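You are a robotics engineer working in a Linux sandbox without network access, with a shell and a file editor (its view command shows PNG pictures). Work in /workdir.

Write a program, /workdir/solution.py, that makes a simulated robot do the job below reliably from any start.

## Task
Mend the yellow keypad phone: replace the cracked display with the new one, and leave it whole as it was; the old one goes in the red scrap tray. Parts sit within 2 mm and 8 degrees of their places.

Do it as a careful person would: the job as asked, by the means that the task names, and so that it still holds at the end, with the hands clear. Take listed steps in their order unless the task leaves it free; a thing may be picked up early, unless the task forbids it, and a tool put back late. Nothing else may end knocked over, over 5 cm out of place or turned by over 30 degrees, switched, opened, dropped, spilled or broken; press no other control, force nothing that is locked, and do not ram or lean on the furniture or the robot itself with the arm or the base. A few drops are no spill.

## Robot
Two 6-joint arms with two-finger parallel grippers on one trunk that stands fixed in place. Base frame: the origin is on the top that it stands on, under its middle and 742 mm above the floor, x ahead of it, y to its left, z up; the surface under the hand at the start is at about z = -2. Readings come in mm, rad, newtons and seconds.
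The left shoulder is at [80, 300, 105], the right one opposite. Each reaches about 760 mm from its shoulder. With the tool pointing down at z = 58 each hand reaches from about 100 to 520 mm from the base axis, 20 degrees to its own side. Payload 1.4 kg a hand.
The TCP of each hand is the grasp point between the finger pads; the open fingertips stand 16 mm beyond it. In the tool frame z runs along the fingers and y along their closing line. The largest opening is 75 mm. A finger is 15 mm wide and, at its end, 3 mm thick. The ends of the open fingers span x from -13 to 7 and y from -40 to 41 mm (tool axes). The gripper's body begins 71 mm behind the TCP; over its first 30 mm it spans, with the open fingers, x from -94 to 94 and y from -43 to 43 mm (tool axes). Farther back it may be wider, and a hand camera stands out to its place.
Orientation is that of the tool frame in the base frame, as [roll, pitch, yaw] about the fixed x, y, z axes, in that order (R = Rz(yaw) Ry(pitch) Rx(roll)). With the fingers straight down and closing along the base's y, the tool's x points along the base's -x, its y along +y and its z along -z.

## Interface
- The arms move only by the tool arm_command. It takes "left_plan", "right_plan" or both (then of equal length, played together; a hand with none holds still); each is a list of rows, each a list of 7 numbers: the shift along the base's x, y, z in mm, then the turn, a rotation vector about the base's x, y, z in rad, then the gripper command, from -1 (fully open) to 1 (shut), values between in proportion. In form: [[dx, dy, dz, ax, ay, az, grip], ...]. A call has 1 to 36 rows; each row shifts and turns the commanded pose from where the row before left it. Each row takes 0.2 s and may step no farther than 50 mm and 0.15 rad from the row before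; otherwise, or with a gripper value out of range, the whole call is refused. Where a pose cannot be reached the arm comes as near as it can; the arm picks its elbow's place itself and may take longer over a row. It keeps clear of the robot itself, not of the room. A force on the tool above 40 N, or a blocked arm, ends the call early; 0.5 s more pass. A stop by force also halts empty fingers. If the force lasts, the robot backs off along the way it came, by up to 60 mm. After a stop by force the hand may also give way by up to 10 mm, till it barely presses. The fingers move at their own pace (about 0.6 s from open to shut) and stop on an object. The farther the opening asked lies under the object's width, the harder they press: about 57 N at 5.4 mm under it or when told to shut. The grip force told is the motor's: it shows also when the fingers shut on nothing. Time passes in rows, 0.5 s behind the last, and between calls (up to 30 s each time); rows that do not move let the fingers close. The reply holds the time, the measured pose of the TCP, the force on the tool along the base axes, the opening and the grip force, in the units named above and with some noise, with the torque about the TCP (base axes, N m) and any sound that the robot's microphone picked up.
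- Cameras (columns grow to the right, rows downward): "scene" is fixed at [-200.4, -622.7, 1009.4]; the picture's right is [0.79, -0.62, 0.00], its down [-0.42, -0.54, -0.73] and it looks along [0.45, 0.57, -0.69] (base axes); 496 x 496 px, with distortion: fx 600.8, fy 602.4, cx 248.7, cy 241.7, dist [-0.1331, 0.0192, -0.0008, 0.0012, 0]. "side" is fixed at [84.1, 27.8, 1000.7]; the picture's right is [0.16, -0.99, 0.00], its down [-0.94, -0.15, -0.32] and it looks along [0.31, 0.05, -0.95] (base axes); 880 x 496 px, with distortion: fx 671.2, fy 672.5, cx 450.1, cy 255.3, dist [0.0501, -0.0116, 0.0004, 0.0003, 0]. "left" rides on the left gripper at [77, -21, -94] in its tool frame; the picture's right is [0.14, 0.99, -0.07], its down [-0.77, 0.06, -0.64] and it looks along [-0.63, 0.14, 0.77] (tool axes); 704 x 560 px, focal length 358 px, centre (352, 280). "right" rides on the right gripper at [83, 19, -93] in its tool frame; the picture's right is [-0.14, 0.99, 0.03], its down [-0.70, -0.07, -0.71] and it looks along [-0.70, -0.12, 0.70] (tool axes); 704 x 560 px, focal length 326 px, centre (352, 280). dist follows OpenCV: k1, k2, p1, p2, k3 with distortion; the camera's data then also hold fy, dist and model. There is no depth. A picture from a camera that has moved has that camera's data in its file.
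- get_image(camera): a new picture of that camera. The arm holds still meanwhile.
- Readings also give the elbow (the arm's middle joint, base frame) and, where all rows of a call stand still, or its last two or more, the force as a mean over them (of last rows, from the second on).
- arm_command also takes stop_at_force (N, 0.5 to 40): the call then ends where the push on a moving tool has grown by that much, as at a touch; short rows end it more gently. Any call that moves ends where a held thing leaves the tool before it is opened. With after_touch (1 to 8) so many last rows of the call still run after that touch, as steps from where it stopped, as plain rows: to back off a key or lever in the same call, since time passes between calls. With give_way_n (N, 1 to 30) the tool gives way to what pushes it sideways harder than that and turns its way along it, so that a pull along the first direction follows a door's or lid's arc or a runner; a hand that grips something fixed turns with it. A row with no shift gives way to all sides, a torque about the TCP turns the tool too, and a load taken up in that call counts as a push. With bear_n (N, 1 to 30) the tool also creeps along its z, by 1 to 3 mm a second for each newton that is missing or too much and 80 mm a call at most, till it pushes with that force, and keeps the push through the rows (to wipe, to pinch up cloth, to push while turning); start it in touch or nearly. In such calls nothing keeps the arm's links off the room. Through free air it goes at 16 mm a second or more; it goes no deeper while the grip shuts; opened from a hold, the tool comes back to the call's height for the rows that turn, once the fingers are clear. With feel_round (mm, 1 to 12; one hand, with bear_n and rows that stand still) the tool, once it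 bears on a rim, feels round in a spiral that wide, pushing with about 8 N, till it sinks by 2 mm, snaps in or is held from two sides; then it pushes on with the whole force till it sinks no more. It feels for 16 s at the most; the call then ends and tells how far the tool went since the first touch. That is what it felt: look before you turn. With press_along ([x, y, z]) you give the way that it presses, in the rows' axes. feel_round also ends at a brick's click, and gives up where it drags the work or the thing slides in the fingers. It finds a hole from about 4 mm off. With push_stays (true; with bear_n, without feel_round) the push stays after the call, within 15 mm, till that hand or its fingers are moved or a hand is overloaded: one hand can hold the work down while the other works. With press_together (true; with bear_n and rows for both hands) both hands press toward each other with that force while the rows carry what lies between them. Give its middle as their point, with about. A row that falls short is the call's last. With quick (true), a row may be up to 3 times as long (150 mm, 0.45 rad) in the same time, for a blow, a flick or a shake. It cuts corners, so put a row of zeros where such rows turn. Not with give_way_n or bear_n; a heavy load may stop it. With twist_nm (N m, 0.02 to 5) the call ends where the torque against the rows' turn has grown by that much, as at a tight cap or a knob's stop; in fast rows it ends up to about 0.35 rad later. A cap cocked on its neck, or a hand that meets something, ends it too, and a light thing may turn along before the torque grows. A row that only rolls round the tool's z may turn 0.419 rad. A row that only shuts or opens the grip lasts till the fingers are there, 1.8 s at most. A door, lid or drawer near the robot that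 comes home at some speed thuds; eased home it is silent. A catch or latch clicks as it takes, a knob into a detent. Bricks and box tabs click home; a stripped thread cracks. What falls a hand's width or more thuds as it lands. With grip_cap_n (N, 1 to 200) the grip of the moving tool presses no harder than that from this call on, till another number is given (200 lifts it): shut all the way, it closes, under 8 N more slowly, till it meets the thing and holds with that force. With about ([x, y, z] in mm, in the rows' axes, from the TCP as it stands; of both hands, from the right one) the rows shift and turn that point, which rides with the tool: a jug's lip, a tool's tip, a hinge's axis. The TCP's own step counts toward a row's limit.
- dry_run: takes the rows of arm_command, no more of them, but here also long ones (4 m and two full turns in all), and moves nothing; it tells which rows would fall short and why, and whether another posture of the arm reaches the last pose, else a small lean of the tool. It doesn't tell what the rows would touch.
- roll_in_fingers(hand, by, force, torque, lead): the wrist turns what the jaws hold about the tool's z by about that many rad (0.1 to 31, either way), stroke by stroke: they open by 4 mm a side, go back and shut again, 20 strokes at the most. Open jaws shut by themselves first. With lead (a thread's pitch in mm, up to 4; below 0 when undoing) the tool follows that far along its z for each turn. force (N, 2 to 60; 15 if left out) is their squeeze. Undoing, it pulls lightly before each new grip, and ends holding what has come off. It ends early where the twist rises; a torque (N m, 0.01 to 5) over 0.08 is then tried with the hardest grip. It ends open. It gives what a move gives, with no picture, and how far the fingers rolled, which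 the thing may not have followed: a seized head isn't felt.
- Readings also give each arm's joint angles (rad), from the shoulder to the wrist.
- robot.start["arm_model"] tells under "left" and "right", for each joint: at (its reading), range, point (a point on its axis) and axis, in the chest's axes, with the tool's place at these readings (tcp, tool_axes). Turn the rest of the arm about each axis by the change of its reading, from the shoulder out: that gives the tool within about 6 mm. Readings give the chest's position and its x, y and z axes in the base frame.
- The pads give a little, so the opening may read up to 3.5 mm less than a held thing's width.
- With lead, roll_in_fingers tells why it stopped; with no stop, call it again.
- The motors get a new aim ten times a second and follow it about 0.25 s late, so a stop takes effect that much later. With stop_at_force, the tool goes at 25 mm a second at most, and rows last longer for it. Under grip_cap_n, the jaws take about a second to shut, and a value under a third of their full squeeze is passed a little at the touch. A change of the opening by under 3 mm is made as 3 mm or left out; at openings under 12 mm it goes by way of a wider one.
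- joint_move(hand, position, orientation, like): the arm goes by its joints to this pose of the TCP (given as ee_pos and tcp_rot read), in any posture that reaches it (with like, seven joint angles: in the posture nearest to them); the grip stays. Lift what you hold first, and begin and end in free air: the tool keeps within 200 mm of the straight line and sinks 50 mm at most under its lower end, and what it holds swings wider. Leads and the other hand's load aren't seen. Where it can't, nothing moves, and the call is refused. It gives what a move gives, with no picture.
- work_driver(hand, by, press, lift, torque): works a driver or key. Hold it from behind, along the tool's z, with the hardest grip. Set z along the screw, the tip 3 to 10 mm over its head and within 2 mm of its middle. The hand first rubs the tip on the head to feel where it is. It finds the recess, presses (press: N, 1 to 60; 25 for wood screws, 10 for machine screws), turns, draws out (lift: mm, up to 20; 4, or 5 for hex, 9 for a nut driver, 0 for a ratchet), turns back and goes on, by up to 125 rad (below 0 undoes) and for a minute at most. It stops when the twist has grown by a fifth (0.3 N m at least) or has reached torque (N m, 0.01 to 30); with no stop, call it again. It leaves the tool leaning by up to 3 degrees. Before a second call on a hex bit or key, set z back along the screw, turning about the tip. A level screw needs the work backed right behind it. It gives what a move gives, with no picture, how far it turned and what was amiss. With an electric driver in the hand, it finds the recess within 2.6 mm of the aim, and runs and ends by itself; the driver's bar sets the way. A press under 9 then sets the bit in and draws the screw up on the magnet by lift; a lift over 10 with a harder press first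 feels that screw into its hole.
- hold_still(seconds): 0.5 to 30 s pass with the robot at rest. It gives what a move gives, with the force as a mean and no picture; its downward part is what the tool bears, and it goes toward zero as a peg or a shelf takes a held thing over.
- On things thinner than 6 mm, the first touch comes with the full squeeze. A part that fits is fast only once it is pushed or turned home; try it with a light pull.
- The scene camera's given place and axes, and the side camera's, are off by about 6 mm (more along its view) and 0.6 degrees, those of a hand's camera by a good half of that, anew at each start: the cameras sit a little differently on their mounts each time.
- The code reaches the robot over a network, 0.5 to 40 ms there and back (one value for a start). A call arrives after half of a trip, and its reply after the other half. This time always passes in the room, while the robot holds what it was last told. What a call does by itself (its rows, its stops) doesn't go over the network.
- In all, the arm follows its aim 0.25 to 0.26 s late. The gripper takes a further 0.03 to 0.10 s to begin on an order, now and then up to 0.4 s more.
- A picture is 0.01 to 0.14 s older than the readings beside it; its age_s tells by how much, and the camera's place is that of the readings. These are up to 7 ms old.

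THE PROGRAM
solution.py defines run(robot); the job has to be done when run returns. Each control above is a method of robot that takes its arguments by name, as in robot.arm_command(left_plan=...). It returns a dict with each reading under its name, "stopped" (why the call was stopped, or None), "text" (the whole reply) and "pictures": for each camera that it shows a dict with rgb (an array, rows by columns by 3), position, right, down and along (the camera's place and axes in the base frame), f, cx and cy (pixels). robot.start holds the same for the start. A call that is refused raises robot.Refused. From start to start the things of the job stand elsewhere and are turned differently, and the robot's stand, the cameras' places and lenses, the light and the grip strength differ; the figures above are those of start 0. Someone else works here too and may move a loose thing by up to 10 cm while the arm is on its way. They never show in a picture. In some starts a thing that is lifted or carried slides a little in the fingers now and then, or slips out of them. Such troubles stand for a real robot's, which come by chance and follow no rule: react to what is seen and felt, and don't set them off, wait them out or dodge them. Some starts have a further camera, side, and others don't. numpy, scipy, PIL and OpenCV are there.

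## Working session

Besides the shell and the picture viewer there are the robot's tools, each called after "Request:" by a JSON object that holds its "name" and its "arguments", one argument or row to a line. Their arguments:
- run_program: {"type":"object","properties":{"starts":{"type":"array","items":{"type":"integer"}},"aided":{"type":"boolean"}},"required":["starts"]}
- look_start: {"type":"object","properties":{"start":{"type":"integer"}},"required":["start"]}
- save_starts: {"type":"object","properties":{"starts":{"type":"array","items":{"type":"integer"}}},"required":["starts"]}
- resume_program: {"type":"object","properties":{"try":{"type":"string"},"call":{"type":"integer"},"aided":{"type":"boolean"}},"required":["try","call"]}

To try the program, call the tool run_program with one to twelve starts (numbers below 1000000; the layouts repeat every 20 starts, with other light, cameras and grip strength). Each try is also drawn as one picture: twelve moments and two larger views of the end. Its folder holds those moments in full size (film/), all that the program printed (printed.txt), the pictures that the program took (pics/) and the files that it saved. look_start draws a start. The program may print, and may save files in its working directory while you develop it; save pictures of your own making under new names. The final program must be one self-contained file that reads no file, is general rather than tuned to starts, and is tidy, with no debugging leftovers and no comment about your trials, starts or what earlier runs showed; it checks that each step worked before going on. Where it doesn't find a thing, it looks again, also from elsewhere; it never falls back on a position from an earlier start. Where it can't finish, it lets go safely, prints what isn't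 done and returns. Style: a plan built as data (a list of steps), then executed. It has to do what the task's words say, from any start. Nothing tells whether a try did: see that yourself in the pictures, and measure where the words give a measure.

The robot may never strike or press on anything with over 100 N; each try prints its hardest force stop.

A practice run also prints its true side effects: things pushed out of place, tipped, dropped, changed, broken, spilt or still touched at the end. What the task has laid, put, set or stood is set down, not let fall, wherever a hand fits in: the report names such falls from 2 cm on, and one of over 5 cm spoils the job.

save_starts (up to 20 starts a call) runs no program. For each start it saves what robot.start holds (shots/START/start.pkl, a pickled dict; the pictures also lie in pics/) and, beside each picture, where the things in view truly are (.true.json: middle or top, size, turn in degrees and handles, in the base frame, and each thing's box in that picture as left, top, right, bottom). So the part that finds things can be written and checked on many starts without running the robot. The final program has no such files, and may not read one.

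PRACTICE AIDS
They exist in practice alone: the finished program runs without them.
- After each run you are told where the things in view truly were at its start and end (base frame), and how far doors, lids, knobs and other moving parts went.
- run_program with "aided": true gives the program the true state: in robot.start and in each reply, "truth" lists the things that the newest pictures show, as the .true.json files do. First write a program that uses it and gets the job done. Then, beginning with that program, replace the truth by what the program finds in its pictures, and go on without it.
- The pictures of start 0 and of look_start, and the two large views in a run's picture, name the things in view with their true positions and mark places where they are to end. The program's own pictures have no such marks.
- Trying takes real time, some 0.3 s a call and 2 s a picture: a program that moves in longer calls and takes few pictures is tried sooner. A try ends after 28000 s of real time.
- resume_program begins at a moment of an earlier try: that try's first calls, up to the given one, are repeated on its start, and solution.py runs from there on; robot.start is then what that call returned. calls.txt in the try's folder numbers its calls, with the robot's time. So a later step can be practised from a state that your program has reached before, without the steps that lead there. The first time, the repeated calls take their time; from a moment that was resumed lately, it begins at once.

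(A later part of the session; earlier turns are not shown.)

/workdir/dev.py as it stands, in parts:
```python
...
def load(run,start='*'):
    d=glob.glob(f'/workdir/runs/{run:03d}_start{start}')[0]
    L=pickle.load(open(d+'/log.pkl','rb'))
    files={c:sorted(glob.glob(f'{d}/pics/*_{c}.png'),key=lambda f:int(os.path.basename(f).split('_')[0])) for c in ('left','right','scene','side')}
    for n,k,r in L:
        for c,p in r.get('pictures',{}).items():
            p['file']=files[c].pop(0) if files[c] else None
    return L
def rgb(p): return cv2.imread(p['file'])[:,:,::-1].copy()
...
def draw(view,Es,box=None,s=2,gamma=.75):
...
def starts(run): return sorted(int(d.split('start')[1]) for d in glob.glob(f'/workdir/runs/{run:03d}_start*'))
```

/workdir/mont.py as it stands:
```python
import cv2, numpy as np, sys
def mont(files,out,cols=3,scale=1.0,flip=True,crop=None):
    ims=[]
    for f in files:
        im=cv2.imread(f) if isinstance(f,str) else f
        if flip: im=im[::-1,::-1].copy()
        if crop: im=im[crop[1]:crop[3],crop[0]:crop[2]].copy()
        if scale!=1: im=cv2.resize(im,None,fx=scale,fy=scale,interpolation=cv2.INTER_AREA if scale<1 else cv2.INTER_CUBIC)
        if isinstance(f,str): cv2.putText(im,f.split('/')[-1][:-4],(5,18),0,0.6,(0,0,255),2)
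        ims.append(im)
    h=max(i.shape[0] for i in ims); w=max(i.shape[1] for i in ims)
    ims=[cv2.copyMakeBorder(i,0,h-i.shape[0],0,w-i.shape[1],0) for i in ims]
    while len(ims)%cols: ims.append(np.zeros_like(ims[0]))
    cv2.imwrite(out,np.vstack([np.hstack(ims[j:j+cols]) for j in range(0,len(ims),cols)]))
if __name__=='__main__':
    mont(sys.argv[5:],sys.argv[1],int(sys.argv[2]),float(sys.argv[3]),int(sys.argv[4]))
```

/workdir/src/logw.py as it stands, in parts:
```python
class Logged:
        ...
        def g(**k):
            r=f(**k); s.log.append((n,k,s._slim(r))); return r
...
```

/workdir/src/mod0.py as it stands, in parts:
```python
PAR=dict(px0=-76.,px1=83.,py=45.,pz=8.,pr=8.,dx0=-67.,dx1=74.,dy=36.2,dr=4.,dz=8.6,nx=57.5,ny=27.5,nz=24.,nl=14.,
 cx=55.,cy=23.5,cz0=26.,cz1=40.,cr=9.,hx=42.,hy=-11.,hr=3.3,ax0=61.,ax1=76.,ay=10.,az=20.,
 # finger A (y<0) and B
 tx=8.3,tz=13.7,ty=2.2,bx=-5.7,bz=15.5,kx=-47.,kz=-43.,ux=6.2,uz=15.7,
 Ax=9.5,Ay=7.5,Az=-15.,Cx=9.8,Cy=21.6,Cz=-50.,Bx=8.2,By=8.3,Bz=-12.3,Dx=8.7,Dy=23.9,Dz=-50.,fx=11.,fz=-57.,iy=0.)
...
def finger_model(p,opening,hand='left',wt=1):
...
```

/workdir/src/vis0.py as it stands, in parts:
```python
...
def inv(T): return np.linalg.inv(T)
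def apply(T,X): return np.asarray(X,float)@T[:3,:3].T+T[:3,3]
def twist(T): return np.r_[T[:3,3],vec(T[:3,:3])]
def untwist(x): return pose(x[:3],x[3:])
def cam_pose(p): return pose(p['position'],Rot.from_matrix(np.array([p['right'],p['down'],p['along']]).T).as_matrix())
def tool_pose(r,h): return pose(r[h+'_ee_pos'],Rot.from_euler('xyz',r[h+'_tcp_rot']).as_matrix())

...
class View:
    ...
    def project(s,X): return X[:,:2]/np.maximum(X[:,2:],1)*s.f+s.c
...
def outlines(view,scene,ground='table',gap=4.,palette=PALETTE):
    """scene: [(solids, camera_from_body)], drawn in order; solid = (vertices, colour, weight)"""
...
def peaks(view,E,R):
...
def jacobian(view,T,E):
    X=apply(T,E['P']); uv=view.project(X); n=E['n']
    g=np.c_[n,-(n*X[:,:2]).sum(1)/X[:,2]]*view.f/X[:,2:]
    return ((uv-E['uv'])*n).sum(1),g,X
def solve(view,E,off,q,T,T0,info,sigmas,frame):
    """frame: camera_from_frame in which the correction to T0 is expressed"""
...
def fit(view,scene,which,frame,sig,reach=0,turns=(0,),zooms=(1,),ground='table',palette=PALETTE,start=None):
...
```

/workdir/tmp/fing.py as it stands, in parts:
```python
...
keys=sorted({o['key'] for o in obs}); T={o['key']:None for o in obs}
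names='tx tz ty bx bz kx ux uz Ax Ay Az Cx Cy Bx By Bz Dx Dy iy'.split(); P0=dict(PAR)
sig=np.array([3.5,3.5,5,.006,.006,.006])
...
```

View /workdir/tmp/m.png

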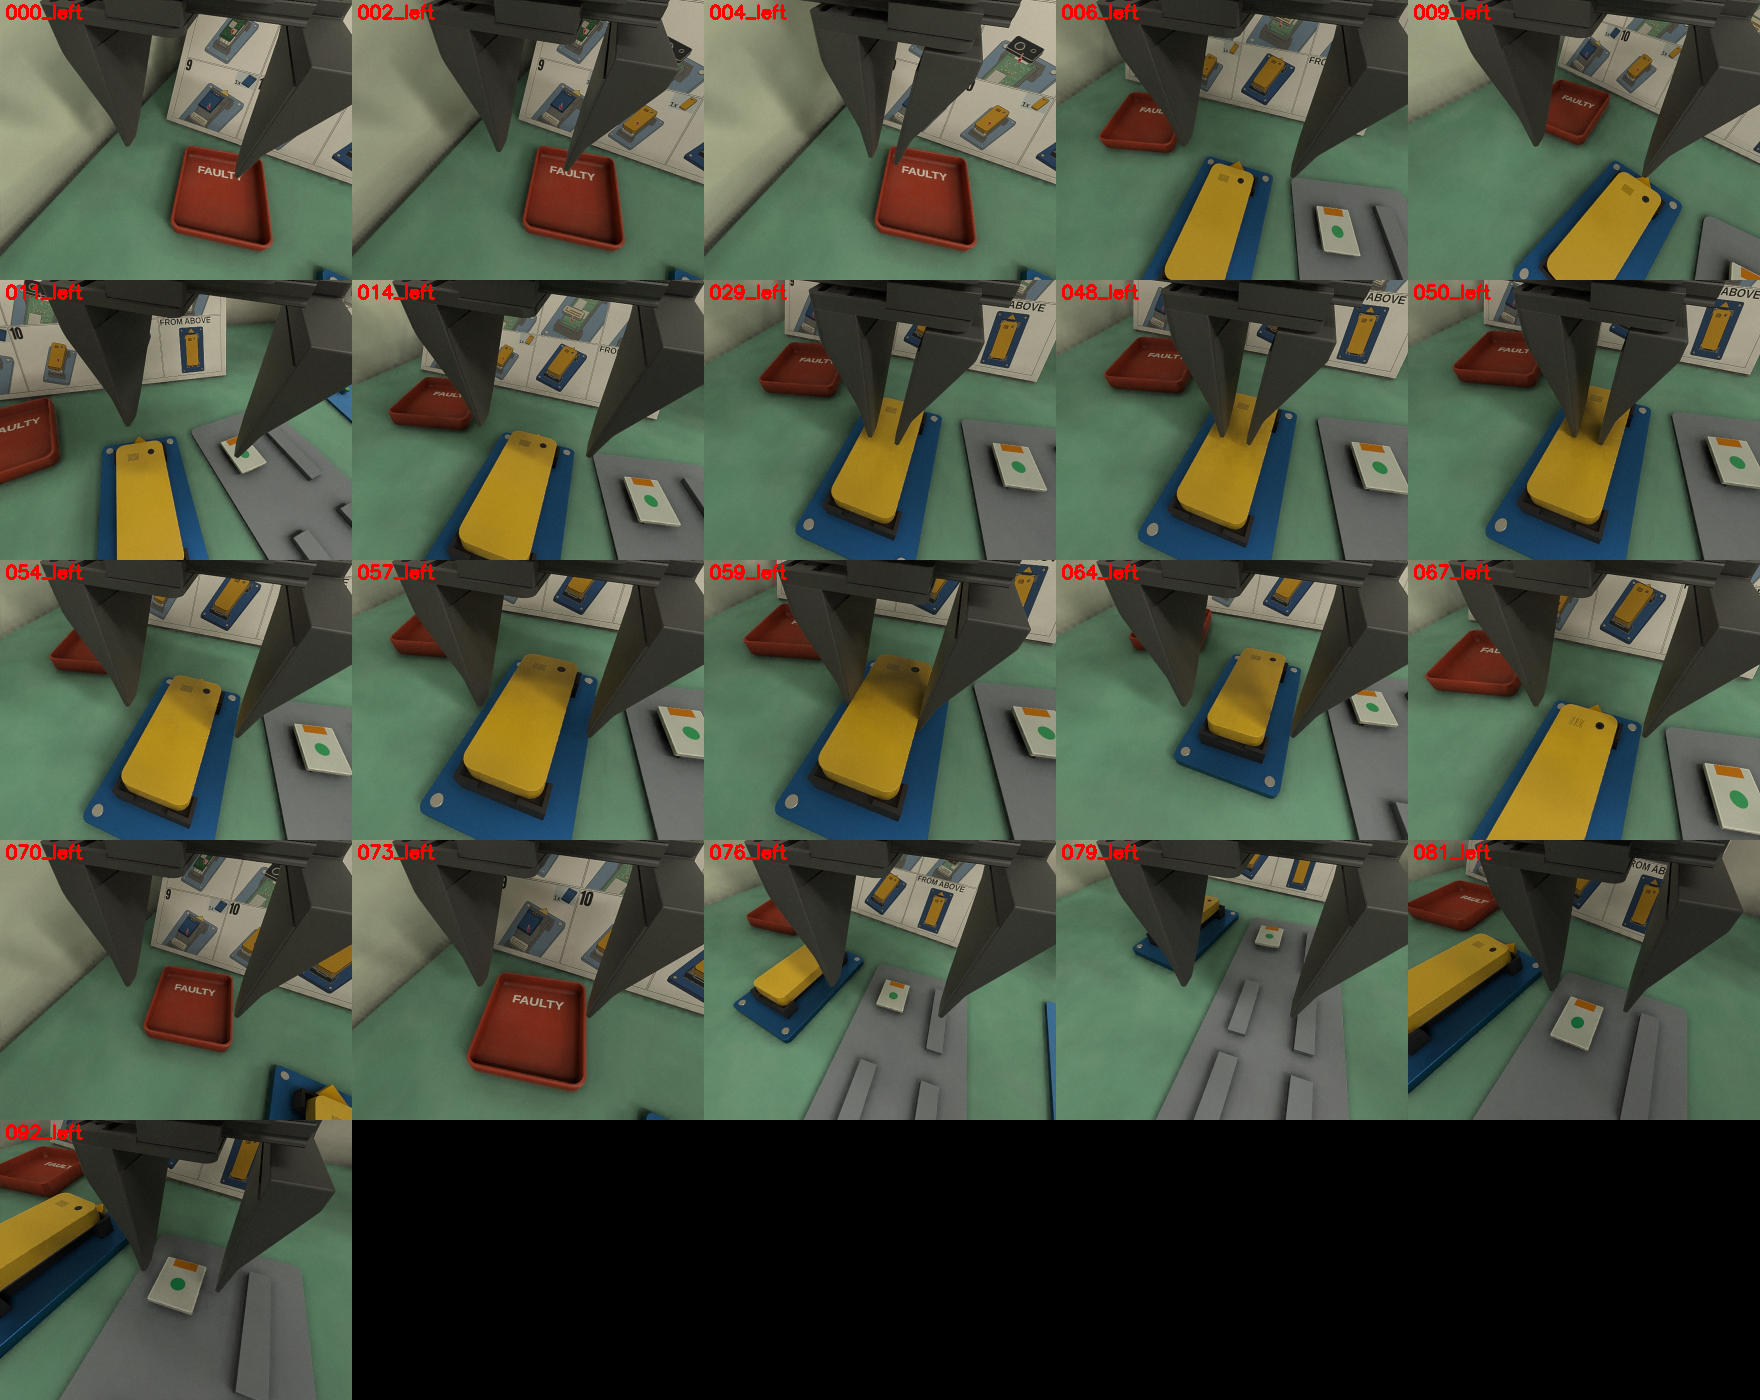

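```bash
cd /workdir && cat >> dev.py <<'EOF'
def shots(run,start='*'):
    """list of dicts: tag, pic (with rgb), r (last readings), truth, note"""
    L=load(run,start); out=[]; r=L[0][2]
    for i,(n,k,x) in enumerate(L):
        if 'left_ee_pos' in x: r=x
        if 'left' in x.get('pictures',{}) and x['pictures']['left']['file']:
            p=x['pictures']['left']; p['rgb']=rgb(p)
            note=L[i+1][1] if i+1<len(L) and L[i+1][0]=='note' else {}
            out.append(dict(tag=note.get('tag','start' if i==0 else ''),pic=p,r=r,truth={t['name']:t for t in x.get('truth',[]) if 'centre' in t},note=note,i=i,start=L[0][2]))
    return out
EOF
cat > tmp/a.py <<'EOF'
from dev import *
ims=[]
for s in starts(23):
    S={o['tag']:o for o in shots(23,s)}
    ims+=[S[t]['pic']['file'] for t in ('end0','mat1')]
mont(ims,'tmp/m.png',6,.42,True)
print(S['mat1']['truth'])
EOF
python tmp/a.py
```

```text
{'new display': {'name': 'new display', 'centre': [345.0, 62.0, 7.0], 'size': [36.0, 47.0, 4.0], 'yaw': -100.0, 'tilt': 0, 'foot_top_z': [5.0, 9.0]}, 'keypad phone front': {'name': 'keypad phone front', 'centre': [349.0, 185.0, 25.0], 'size': [50.0, 117.0, 10.0], 'yaw': -84.0, 'tilt': 0, 'foot_top_z': [20.0, 30.0]}, 'yellow phone cover': {'name': 'yellow phone cover', 'centre': [349.0, 185.0, 30.0], 'size': [50.0, 117.0, 15.0], 'yaw': -84.0, 'tilt': 0, 'foot_top_z': [22.0, 37.0]}, 'grey parts mat': {'name': 'grey parts mat', 'centre': [242.0, 50.0, 0.0], 'size': [137.0, 313.0, 11.0], 'yaw': -100.0, 'tilt': 0, 'foot_top_z': [-6.0, 5.0]}, 'small phone frame': {'name': 'small phone frame', 'centre': [334.0, -264.0, 7.0], 'size': [61.0, 130.0, 4.0], 'yaw': -84.0, 'tilt': 0, 'foot_top_z': [5.0, 9.0]}, 'small main board': {'name': 'small main board', 'centre': [461.0, -248.0, 6.0],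 'size': [52.0, 23.0, 3.0], 'yaw': -84.0, 'tilt': 0, 'foot_top_z': [5.0, 8.0]}, 'blue parts mat': {'name': 'blue parts mat', 'centre': [397.0, -207.0, 0.0], 'size': [191.0, 319.0, 11.0], 'yaw': -84.0, 'tilt': 0, 'foot_top_z': [-6.0, 5.0]}, 'sim reader': {'name': 'sim reader', 'centre': [384.0, -188.0, 7.0], 'size': [10.0, 22.0, 3.0], 'yaw': -84.0, 'tilt': 0, 'foot_top_z': [5.0, 8.0]}, 'vibration motor': {'name': 'vibration motor', 'centre': [326.0, -194.0, 7.0], 'size': [10.0, 10.0, 4.0], 'yaw': -84.0, 'tilt': 0, 'foot_top_z': [5.0, 9.0]}, 'large shield': {'name': 'large shield', 'centre': [453.0, -182.0, 6.0], 'size': [25.0, 17.0, 3.0], 'yaw': -84.0, 'tilt': 0, 'foot_top_z': [5.0, 8.0]}, 'rear camera': {'name': 'rear camera', 'centre': [526.0, -258.0, 8.0], 'size': [12.0, 12.0, 5.0], 'yaw': -84.0, 'tilt': 0, 'foot_top_z': [5.0, 10.0]}, 'phone earpiece': {'name': 'phone earpiece', 'centre': [521.0, -215.0, 7.0], 'size': [15.0, 9.0, 3.0], 'yaw': -84.0, 'tilt': 0, 'foot_top_z': [5.0, 8.0]}, 'memory card reader': {'name': 'memory card reader', 'centre': [380.0, -144.0, 7.0], 'size': [11.0, 14.0, 3.0], 'yaw': -84.0, 'tilt': 0, 'foot_top_z': [5.0, 8.0]}, 'small shield': {'name': 'small shield', 'centre': [448.0, -134.0, 6.0], 'size': [14.0, 17.0, 3.0], 'yaw': -84.0, 'tilt': 0, 'foot_top_z': [5.0, 8.0]}, 'front camera': {'name': 'front camera', 'centre': [516.0, -171.0, 7.0], 'size': [9.0, 9.0, 4.0], 'yaw': -84.0, 'tilt': 0, 'foot_top_z': [5.0, 9.0]}}
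```

View /workdir/tmp/m.png

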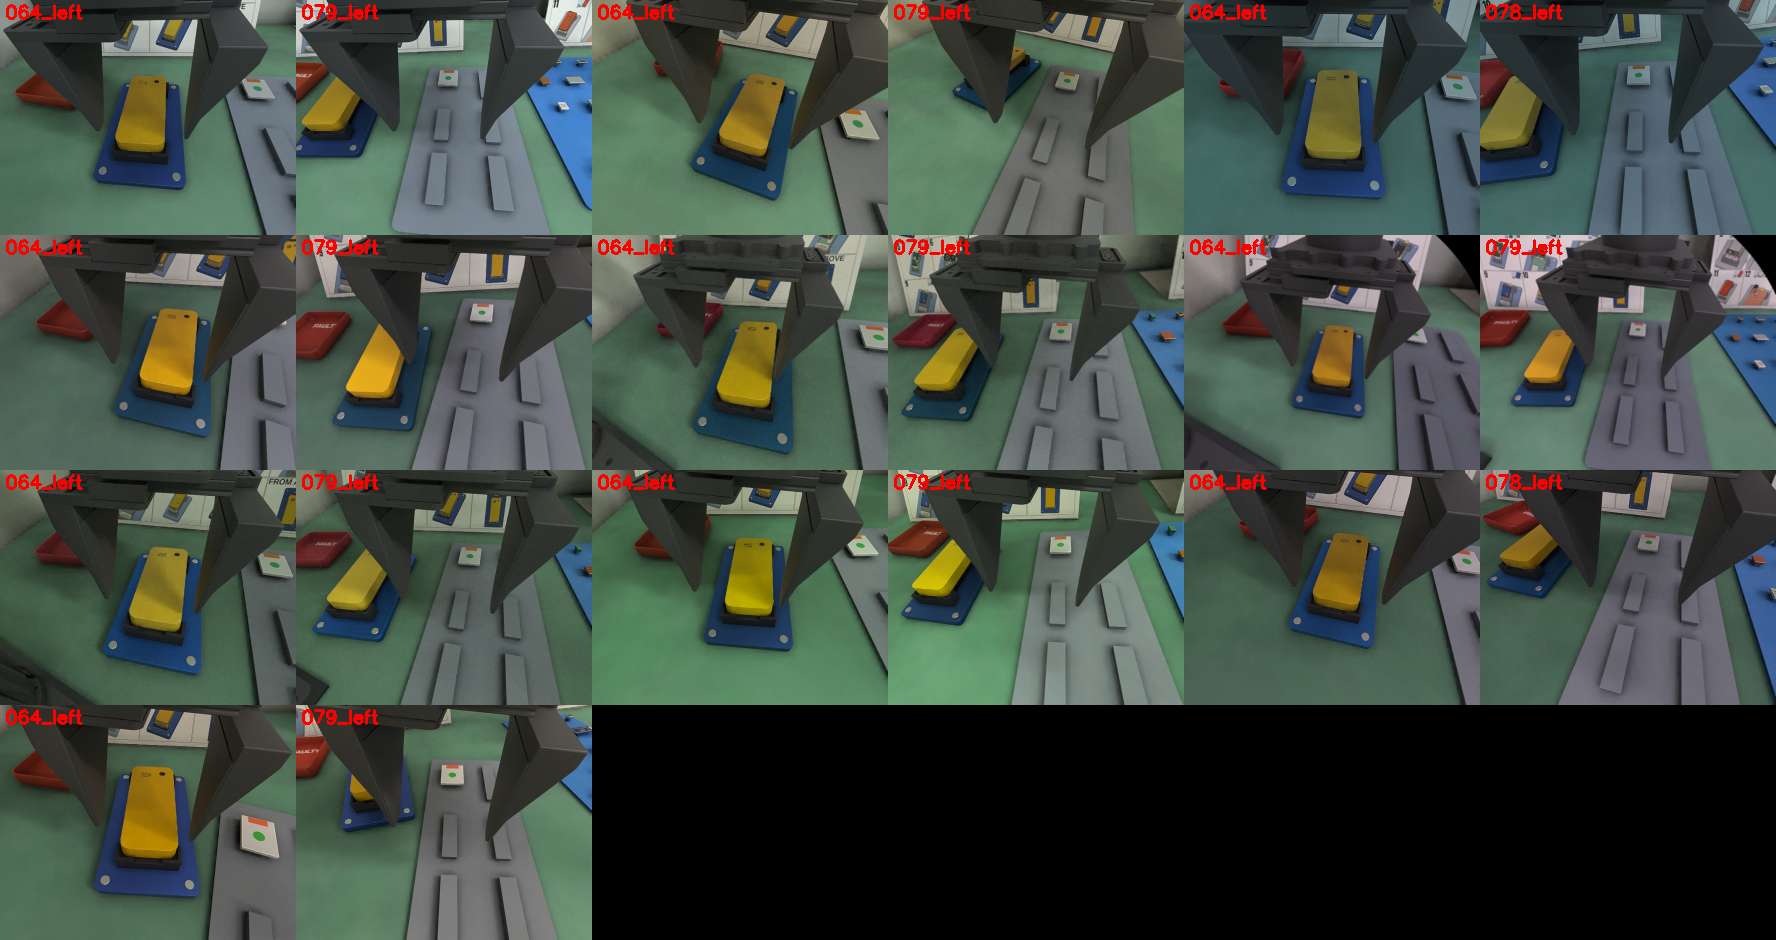

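```bash
cd /workdir && cat >> dev.py <<'EOF'
def start_of(n):
    s=pickle.load(open(f'/workdir/shots/{n}/start.pkl','rb')); th={}
    for f in glob.glob(f'/workdir/shots/{n}/pics/*.true.json'):
        j=json.load(open(f))
        for t in (j if isinstance(j,list) else j['things']):
            if 'centre' in t: th[t['name']]=t
    return s,th
EOF
cat > tmp/a.py <<'EOF'
from dev import *
for n in range(20):
    s,th=start_of(n)
    p=s['pictures']['left']
    print(n,*[(th[k]['size']) for k in ('yellow phone cover','new display','grey parts mat','red scrap tray') if k in th],round(p['f']),p['rgb'].shape,'dist' in p, list(s['pictures']))
EOF
python tmp/a.py; for r in 009 013 016 017 021; do ls runs/${r}_start0/pics/*left.png | wc -l; done
```

```text
0 [47.0, 109.0, 14.0] [34.0, 44.0, 4.0] [100.0, 103.0, 21.0] 358 (560, 704, 3) False ['scene', 'right', 'left', 'side']
1 [45.0, 105.0, 13.0] [32.0, 42.0, 4.0] [96.0, 104.0, 20.0] 378 (560, 704, 3) False ['scene', 'right', 'left', 'side']
2 [46.0, 108.0, 14.0] [33.0, 43.0, 4.0] [95.0, 108.0, 21.0] 374 (560, 704, 3) False ['scene', 'right', 'left', 'side']
3 [48.0, 112.0, 14.0] [35.0, 45.0, 4.0] [98.0, 106.0, 22.0] 390 (560, 704, 3) False ['scene', 'right', 'left', 'side']
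4 [47.0, 111.0, 14.0] [34.0, 44.0, 4.0] [93.0, 103.0, 21.0] 373 (560, 704, 3) False ['scene', 'right', 'left', 'side']
5 [45.0, 105.0, 13.0] [33.0, 42.0, 4.0] [96.0, 108.0, 21.0] 405 (560, 704, 3) False ['scene', 'right', 'left', 'side']
6 [50.0, 117.0, 15.0] [36.0, 47.0, 4.0] [92.0, 105.0, 21.0] 359 (560, 704, 3) False ['scene', 'right', 'left', 'side']
7 [51.0, 118.0, 15.0] [37.0, 47.0, 4.0] [94.0, 106.0, 21.0] 348 (560, 704, 3) False ['scene', 'right', 'left', 'side']
8 [44.0, 102.0, 13.0] [31.0, 41.0, 4.0] [94.0, 108.0, 22.0] 339 (560, 704, 3) False ['scene', 'right', 'left', 'side']
9 [48.0, 113.0, 14.0] [35.0, 45.0, 4.0] [139.0, 297.0, 10.0] [99.0, 103.0, 22.0] 392 (560, 704, 3) False ['scene', 'right', 'left', 'side']
10 [50.0, 118.0, 15.0] [36.0, 47.0, 4.0] [96.0, 102.0, 21.0] 334 (560, 704, 3) False ['scene', 'right', 'left', 'side']
11 [48.0, 113.0, 14.0] [35.0, 45.0, 4.0] [100.0, 107.0, 21.0] 365 (560, 704, 3) False ['scene', 'right', 'left', 'side']
12 [46.0, 107.0, 14.0] [33.0, 43.0, 4.0] [94.0, 103.0, 21.0] 390 (560, 704, 3) False ['scene', 'right', 'left', 'side']
13 [44.0, 103.0, 13.0] [32.0, 41.0, 4.0] [98.0, 102.0, 22.0] 361 (560, 704, 3) False ['scene', 'right', 'left', 'side']
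14 [45.0, 105.0, 13.0] [32.0, 42.0, 4.0] [98.0, 102.0, 21.0] 359 (560, 704, 3) False ['scene', 'right', 'left', 'side']
15 [50.0, 117.0, 15.0] [36.0, 47.0, 4.0] [94.0, 110.0, 21.0] 393 (560, 704, 3) False ['scene', 'right', 'left', 'side']
16 [50.0, 117.0, 15.0] [36.0, 47.0, 4.0] [95.0, 105.0, 21.0] 338 (560, 704, 3) False ['scene', 'right', 'left', 'side']
17 [50.0, 118.0, 15.0] [36.0, 47.0, 4.0] [99.0, 103.0, 22.0] 330 (560, 704, 3) False ['scene', 'right', 'left', 'side']
18 [48.0, 112.0, 14.0] [35.0, 45.0, 4.0] [93.0, 108.0, 21.0] 332 (560, 704, 3) False ['scene', 'right', 'left', 'side']
19 [45.0, 104.0, 13.0] [32.0, 42.0, 4.0] [98.0, 105.0, 20.0] 328 (560, 704, 3) False ['scene', 'right', 'left', 'side']
16
39
14
34
61
```

```bash
cd /workdir && cat > tmp/fing2.py <<'EOF'
from dev import *
exec(open('src/vis0.py').read()+open('src/mod0.py').read())
obs=[]
for st in starts(23):
    for o in shots(23,st):
        if o['tag'] in ('grip','touch'): continue
        p=o['pic']; op=o['r']['left_opening']
        obs.append(dict(v=View(p),op=op,key=st,tag=o['tag'],T0=inv(cam_pose(p))@tool_pose(o['r'],'left')))
    print(st,[o['op'] for o in obs if o['key']==st], [t['size'] for o in shots(23,st) if o['tag']=='mat1' for n,t in o['truth'].items() if n=='grey parts mat'])
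    D=np.array([twist(o['T0']) for o in obs if o['key']==st]); print(D.mean(0),D.std(0))
EOF
python tmp/fing2.py
```

```text
0 [75.1, 45.1, 15.2, 75.1, 75.1, 75.1, 75.1, 16.3, 16.3, 75.1, 75.1, 74.7, 74.7, 74.7, 74.7, 74.7, 74.7, 50.0, 50.0] [[147.0, 278.0, 11.0]]
[  3.715   2.191 124.003   0.618   0.444  -1.393] [0.113 0.173 0.153 0.001 0.001 0.001]
1 [75.0, 45.0, 15.0, 74.6, 74.6, 74.6, 74.6, 16.0, 16.0, 74.9, 74.9, 74.6, 74.6, 74.6, 74.6, 74.6, 74.6, 49.6, 49.6] [[132.0, 322.0, 11.0]]
[ -3.917   2.283 125.995   0.581   0.447  -1.195] [0.217 0.158 0.144 0.001 0.001 0.001]
3 [75.0, 45.1, 15.0, 74.5, 74.5, 74.5, 74.5, 16.1, 16.1, 75.0, 75.0, 75.0, 75.0, 75.0, 75.0, 75.0, 75.0, 49.9, 49.9] [[134.0, 283.0, 11.0]]
[  7.517  -1.436 126.769   0.592   0.501  -1.4  ] [0.134 0.118 0.196 0.001 0.001 0.001]
4 [74.9, 44.9, 14.9, 74.9, 74.9, 74.9, 74.9, 15.5, 15.5, 74.9, 74.9, 74.9, 74.9, 74.9, 74.9, 74.9, 74.9, 50.2, 50.2] [[144.0, 309.0, 12.0]]
[ -6.771  -1.477 121.734   0.625   0.445  -1.278] [0.165 0.136 0.177 0.001 0.001 0.001]
6 [75.0, 45.1, 15.0, 75.0, 75.0, 75.0, 75.0, 15.4, 15.4, 75.0, 75.0, 75.0, 75.0, 75.0, 75.0, 75.0, 75.0, 49.9, 49.9] [[146.0, 314.0, 12.0]]
[  3.033  -2.275 133.051   0.644   0.522  -1.298] [0.141 0.167 0.155 0.001 0.001 0.001]
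8 [74.9, 45.0, 15.1, 74.9, 74.9, 74.9, 74.9, 16.4, 16.4, 74.9, 74.9, 74.9, 74.9, 74.9, 74.9, 74.9, 74.9, 49.9, 49.9] [[131.0, 282.0, 11.0]]
[  3.541  -3.053 133.531   0.613   0.568  -1.31 ] [0.195 0.19  0.133 0.001 0.001 0.001]
9 [75.0, 45.0, 15.0, 74.7, 74.7, 74.7, 74.7, 16.1, 16.1, 74.8, 74.8, 74.7, 74.7, 74.7, 74.7, 74.7, 74.7, 49.6, 49.6] [[139.0, 297.0, 10.0]]
[ -1.843  -1.736 127.034   0.631   0.507  -1.297] [0.244 0.221 0.152 0.001 0.001 0.002]
12 [74.9, 45.1, 14.9, 74.6, 74.6, 74.6, 74.6, 15.8, 15.8, 74.9, 74.9, 74.6, 74.6, 74.6, 74.6, 74.6, 74.6, 49.7, 49.7] [[137.0, 308.0, 10.0]]
[  2.252   4.6   130.45    0.593   0.502  -1.303] [0.156 0.212 0.242 0.001 0.001 0.001]
14 [74.9, 44.9, 14.8, 74.9, 74.9, 74.9, 74.9, 15.6, 15.6, 74.9, 74.9, 74.9, 74.9, 74.9, 74.9, 74.9, 74.9, 49.9, 49.9] [[143.0, 293.0, 11.0]]
[ -6.316   8.858 122.096   0.528   0.428  -1.3  ] [0.213 0.188 0.135 0.001 0.001 0.001]
15 [75.0, 44.9, 15.0, 75.0, 75.0, 75.0, 75.0, 15.7, 15.7, 75.0, 75.0, 74.6, 74.6, 74.6, 74.6, 74.6, 74.6, 49.6, 49.6] [[137.0, 313.0, 11.0]]
[  3.951   6.695 124.109   0.527   0.505  -1.334] [0.093 0.16  0.154 0.    0.001 0.001]
```

```bash
cd /workdir && cat > tmp/fing2.py <<'EOF'
from dev import *
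exec(open('src/vis0.py').read()+open('src/mod0.py').read())
obs=[]
for st in starts(23):
    for o in shots(23,st):
        if o['tag'] not in ('start','open45','open15','jig0','tray0','mat1','disp0','near'): continue
        p=o['pic']; op=o['r']['left_opening']
        obs.append(dict(v=View(p),op=op,key=st,tag=o['tag'],T0=inv(cam_pose(o['start']['pictures']['left']))@tool_pose(o['start'],'left')))
keys=sorted({o['key'] for o in obs}); T={}
names='tx tz ty bx bz kx ux uz Ax Ay Az Cx Cy Bx By Bz Dx Dy iy'.split(); P0=dict(PAR)
sig=np.array([3.5,3.5,5,.005,.005,.005])
for k in keys:
    D=[]
    for o in obs:
        if o['key']==k:
            t,q,E=fit(o['v'],[(finger_model(PAR,o['op']),o['T0'])],0,np.eye(4),sig,reach=40,zooms=(.92,.96,1,1.04,1.08),ground='bright')
            D.append(np.r_[twist(t@inv(o['T0'])),apply(t,[0,0,15.7]),q]); T0=o['T0']
    D=np.array(D); m=np.median(D,0); T[k]=untwist(m[:6])@T0; print(k,m[:6],(D-m)[:,6:9].std(0),D[:,9])
for it in range(6):
    n=len(names); H=np.zeros((n+6*len(keys),)*2); b=np.zeros(len(H)); sc=[]
    for o in obs:
        M=finger_model(PAR,o['op']); t=T[o['key']]
        E,_=outlines(o['v'],[(M,t)],'bright'); off,q=peaks(o['v'],E,4); k=(q/(1+(off/2)**2)**2).argmax(1); ar=np.arange(len(k))
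        E['r']=off[ar,k]; E['q']=q[ar,k]; E['at']=E['uv']+E['r'][:,None]*E['n']; o['E']=E; sc.append(np.mean((abs(E['r'])<1)&(E['q']>.3)))
        E2=dict(E,uv=E['at']); d,g,X=jacobian(o['v'],t,E2)
        V=np.vstack([m[0] for m in M]); J=np.zeros((len(d),len(H))); gb=g@t[:3,:3]
        for a,nm in enumerate(names):
            dV=(np.vstack([m[0] for m in finger_model({**PAR,nm:PAR[nm]+1e-3},o['op'])])-V)/1e-3
            J[:,a]=(gb*(dV[E['i']]*(1-E['t'][:,None])+dV[E['j']]*E['t'][:,None])).sum(1)
        k=n+6*keys.index(o['key']); J[:,k:k+6]=np.c_[g,np.cross(X,g)]
        w=E['q']/(1+(E['r']/(3 if it<3 else 1))**2)**2
        H+=J.T@(J*w[:,None]); b-=J.T@(w*d)
        if o['tag']=='start': H[k:k+6,k:k+6]+=np.diag(sig**-2)*8; b[k:k+6]-=twist(t@inv(o['T0']))/sig**2*8
    for a,nm in enumerate(names): H[a,a]+=1/25; b[a]-=(PAR[nm]-P0[nm])/25
    x=np.linalg.solve(H,b)
    for a,nm in enumerate(names): PAR[nm]+=x[a]
    for a,k in enumerate(keys): T[k]=untwist(x[n+6*a:n+6*a+6])@T[k]
    print(it,np.mean(sc),np.min(sc))
print({k:round(float(PAR[k]),2) for k in names}); print(np.sqrt(np.diag(np.linalg.inv(H))[:n]))
D=np.array([twist(T[o['key']]@inv(o['T0'])) for o in obs if o['tag']=='start']); print(D.mean(0),D.std(0),abs(D).max(0),D[0])
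pickle.dump(T,open('tmp/mounts.pkl','wb'))
def bx(o):
    c=o['v'].project(apply(T[o['key']],[[0,0,0]]))[0].astype(int); return (max(0,c[0]-150),c[1]-70,c[0]+150,c[1]+130)
mont([draw(o['v'],[o['E']],bx(o),2) for o in obs if o['tag']=='disp0'][:9],'tmp/m.png',3,1,True)
EOF
time python tmp/fing2.py
```

```text
0 [ 1.555 -1.063 -0.925  0.     0.007  0.014] [0.338 0.565 3.695] [0.775 0.716 0.619 0.799 0.508 0.438 0.704 0.846 0.738 0.761]
1 [-0.98  -0.72  -4.966  0.001  0.003  0.006] [0.1   0.252 1.913] [0.722 0.609 0.49  0.711 0.508 0.487 0.644 0.746 0.65  0.742]
3 [-3.159  1.086 -4.608  0.001  0.003  0.006] [0.103 0.399 1.13 ] [0.586 0.618 0.431 0.654 0.503 0.487 0.481 0.809 0.686 0.754]
4 [-2.387  1.418  0.758 -0.003  0.002  0.009] [0.143 0.207 1.931] [0.762 0.686 0.582 0.731 0.5   0.45  0.596 0.807 0.791 0.71 ]
6 [ 0.354 -1.571  4.035 -0.002  0.003  0.009] [0.171 0.475 3.371] [0.742 0.771 0.586 0.635 0.438 0.321 0.406 0.696 0.679 0.748]
8 [-2.161 -1.038  6.656 -0.002  0.004  0.007] [0.244 0.515 4.154] [0.879 0.808 0.592 0.752 0.543 0.5   0.707 0.908 0.832 0.836]
9 [-1.616  2.647  5.424 -0.001  0.003  0.007] [0.119 0.273 2.65 ] [0.742 0.687 0.471 0.746 0.56  0.464 0.56  0.876 0.711 0.71 ]
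12 [-1.518  1.711  4.683 -0.001  0.003  0.006] [0.279 0.874 3.156] [0.632 0.571 0.429 0.742 0.39  0.323 0.503 0.798 0.711 0.757]
14 [-0.356  0.054 -3.052 -0.001  0.004  0.008] [0.112 0.306 1.711] [0.715 0.595 0.697 0.744 0.393 0.352 0.574 0.686 0.758 0.706]
15 [-2.332  0.52   1.114  0.     0.001  0.003] [0.212 0.301 3.141] [0.656 0.652 0.471 0.746 0.307 0.373 0.614 0.895 0.713 0.775]
0 0.5351403695094831 0.08783783783783784
1 0.7136163269090957 0.3287671232876712
2 0.7111914291678072 0.34265734265734266
3 0.7106421741490087 0.3597122302158273
4 0.7059363642953389 0.3772455089820359
5 0.7025273525466703 0.3493150684931507
{'tx': 7.53, 'tz': 15.26, 'ty': 2.29, 'bx': -6.73, 'bz': 17.55, 'kx': -47.71, 'ux': 5.54, 'uz': 16.93, 'Ax': 7.29, 'Ay': 7.69, 'Az': -11.69, 'Cx': 7.34, 'Cy': 23.5, 'Bx': 8.23, 'By': 7.17, 'Bz': -11.76, 'Dx': 8.36, 'Dy': 23.22, 'iy': 0.58}
[0.394 0.409 0.037 0.404 0.447 0.533 0.477 0.394 0.383 0.044 0.41  0.382 0.17  0.404 0.094 0.436 0.405 0.218 0.019]
[-0.822 -0.56   2.305 -0.001  0.002  0.005] [1.342 1.356 4.253 0.002 0.002 0.003] [2.43  2.432 8.445 0.003 0.006 0.012] [ 1.981 -1.903 -0.139  0.     0.006  0.012]
real	0m6.969s
user	0m8.734s
sys	0m0.304s
```

View /workdir/tmp/m.png

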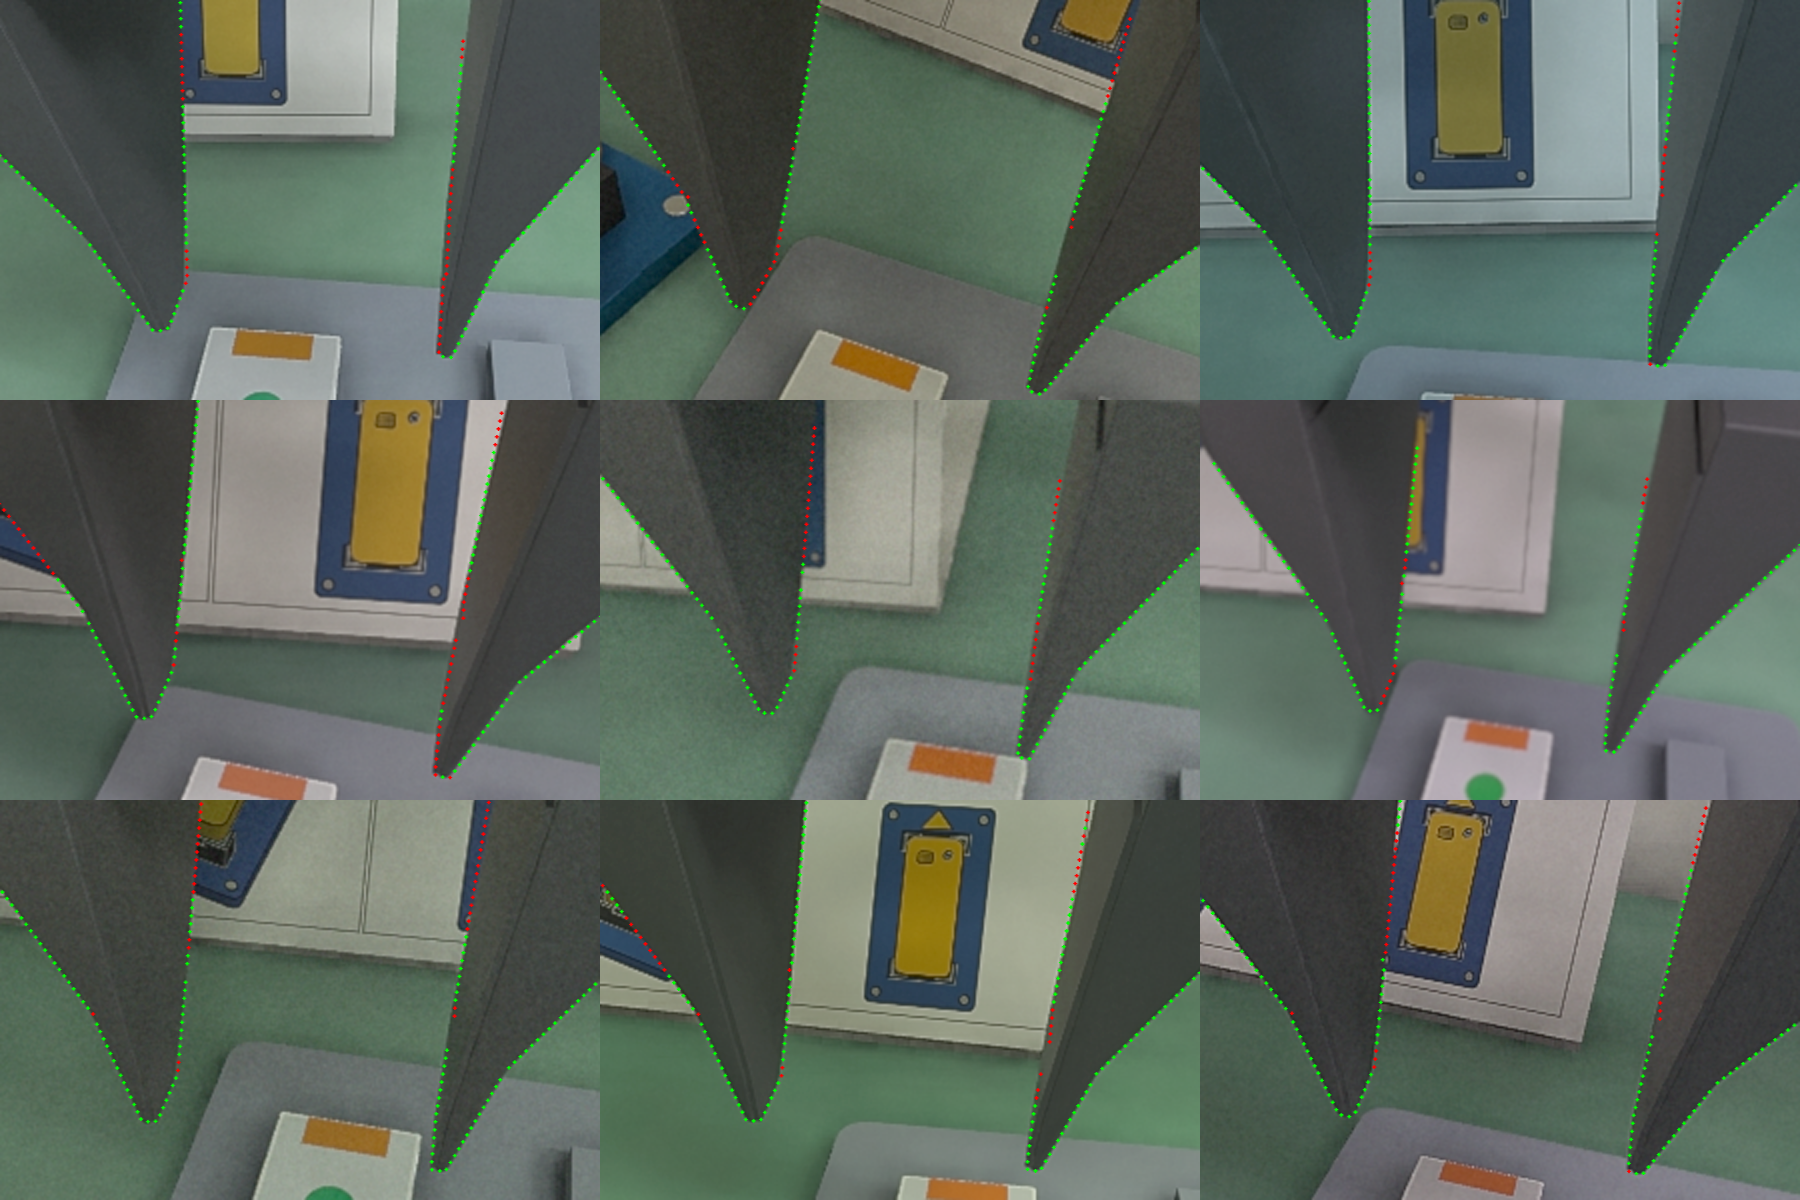

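```bash
cd /workdir && cat > tmp/a.py <<'EOF'
from dev import *
exec(open('src/vis0.py').read()+open('src/mod0.py').read())
T=pickle.load(open('tmp/mounts.pkl','rb')); ims=[]
for st in (12,15):
    S={o['tag']:o for o in shots(23,st)}
    for tag in ('open15','tray0'):
        v=View(S[tag]['pic']); c=v.project(apply(T[st],[[0,0,0]]))[0].astype(int); w=100 if tag=='open15' else 180
        im=v.rgb[c[1]-60:c[1]+170,c[0]-w:c[0]+w,::-1]
        im=cv2.resize(im,None,fx=3,fy=3,interpolation=cv2.INTER_CUBIC); ims.append(np.clip(im*2.2,0,255).astype(np.uint8)[::-1,::-1])
cv2.imwrite('tmp/m.png',np.vstack([np.hstack(ims[:2]),np.hstack(ims[2:])]))
EOF
time python tmp/a.py
```

```text
real	0m0.815s
user	0m0.930s
sys	0m0.091s
```

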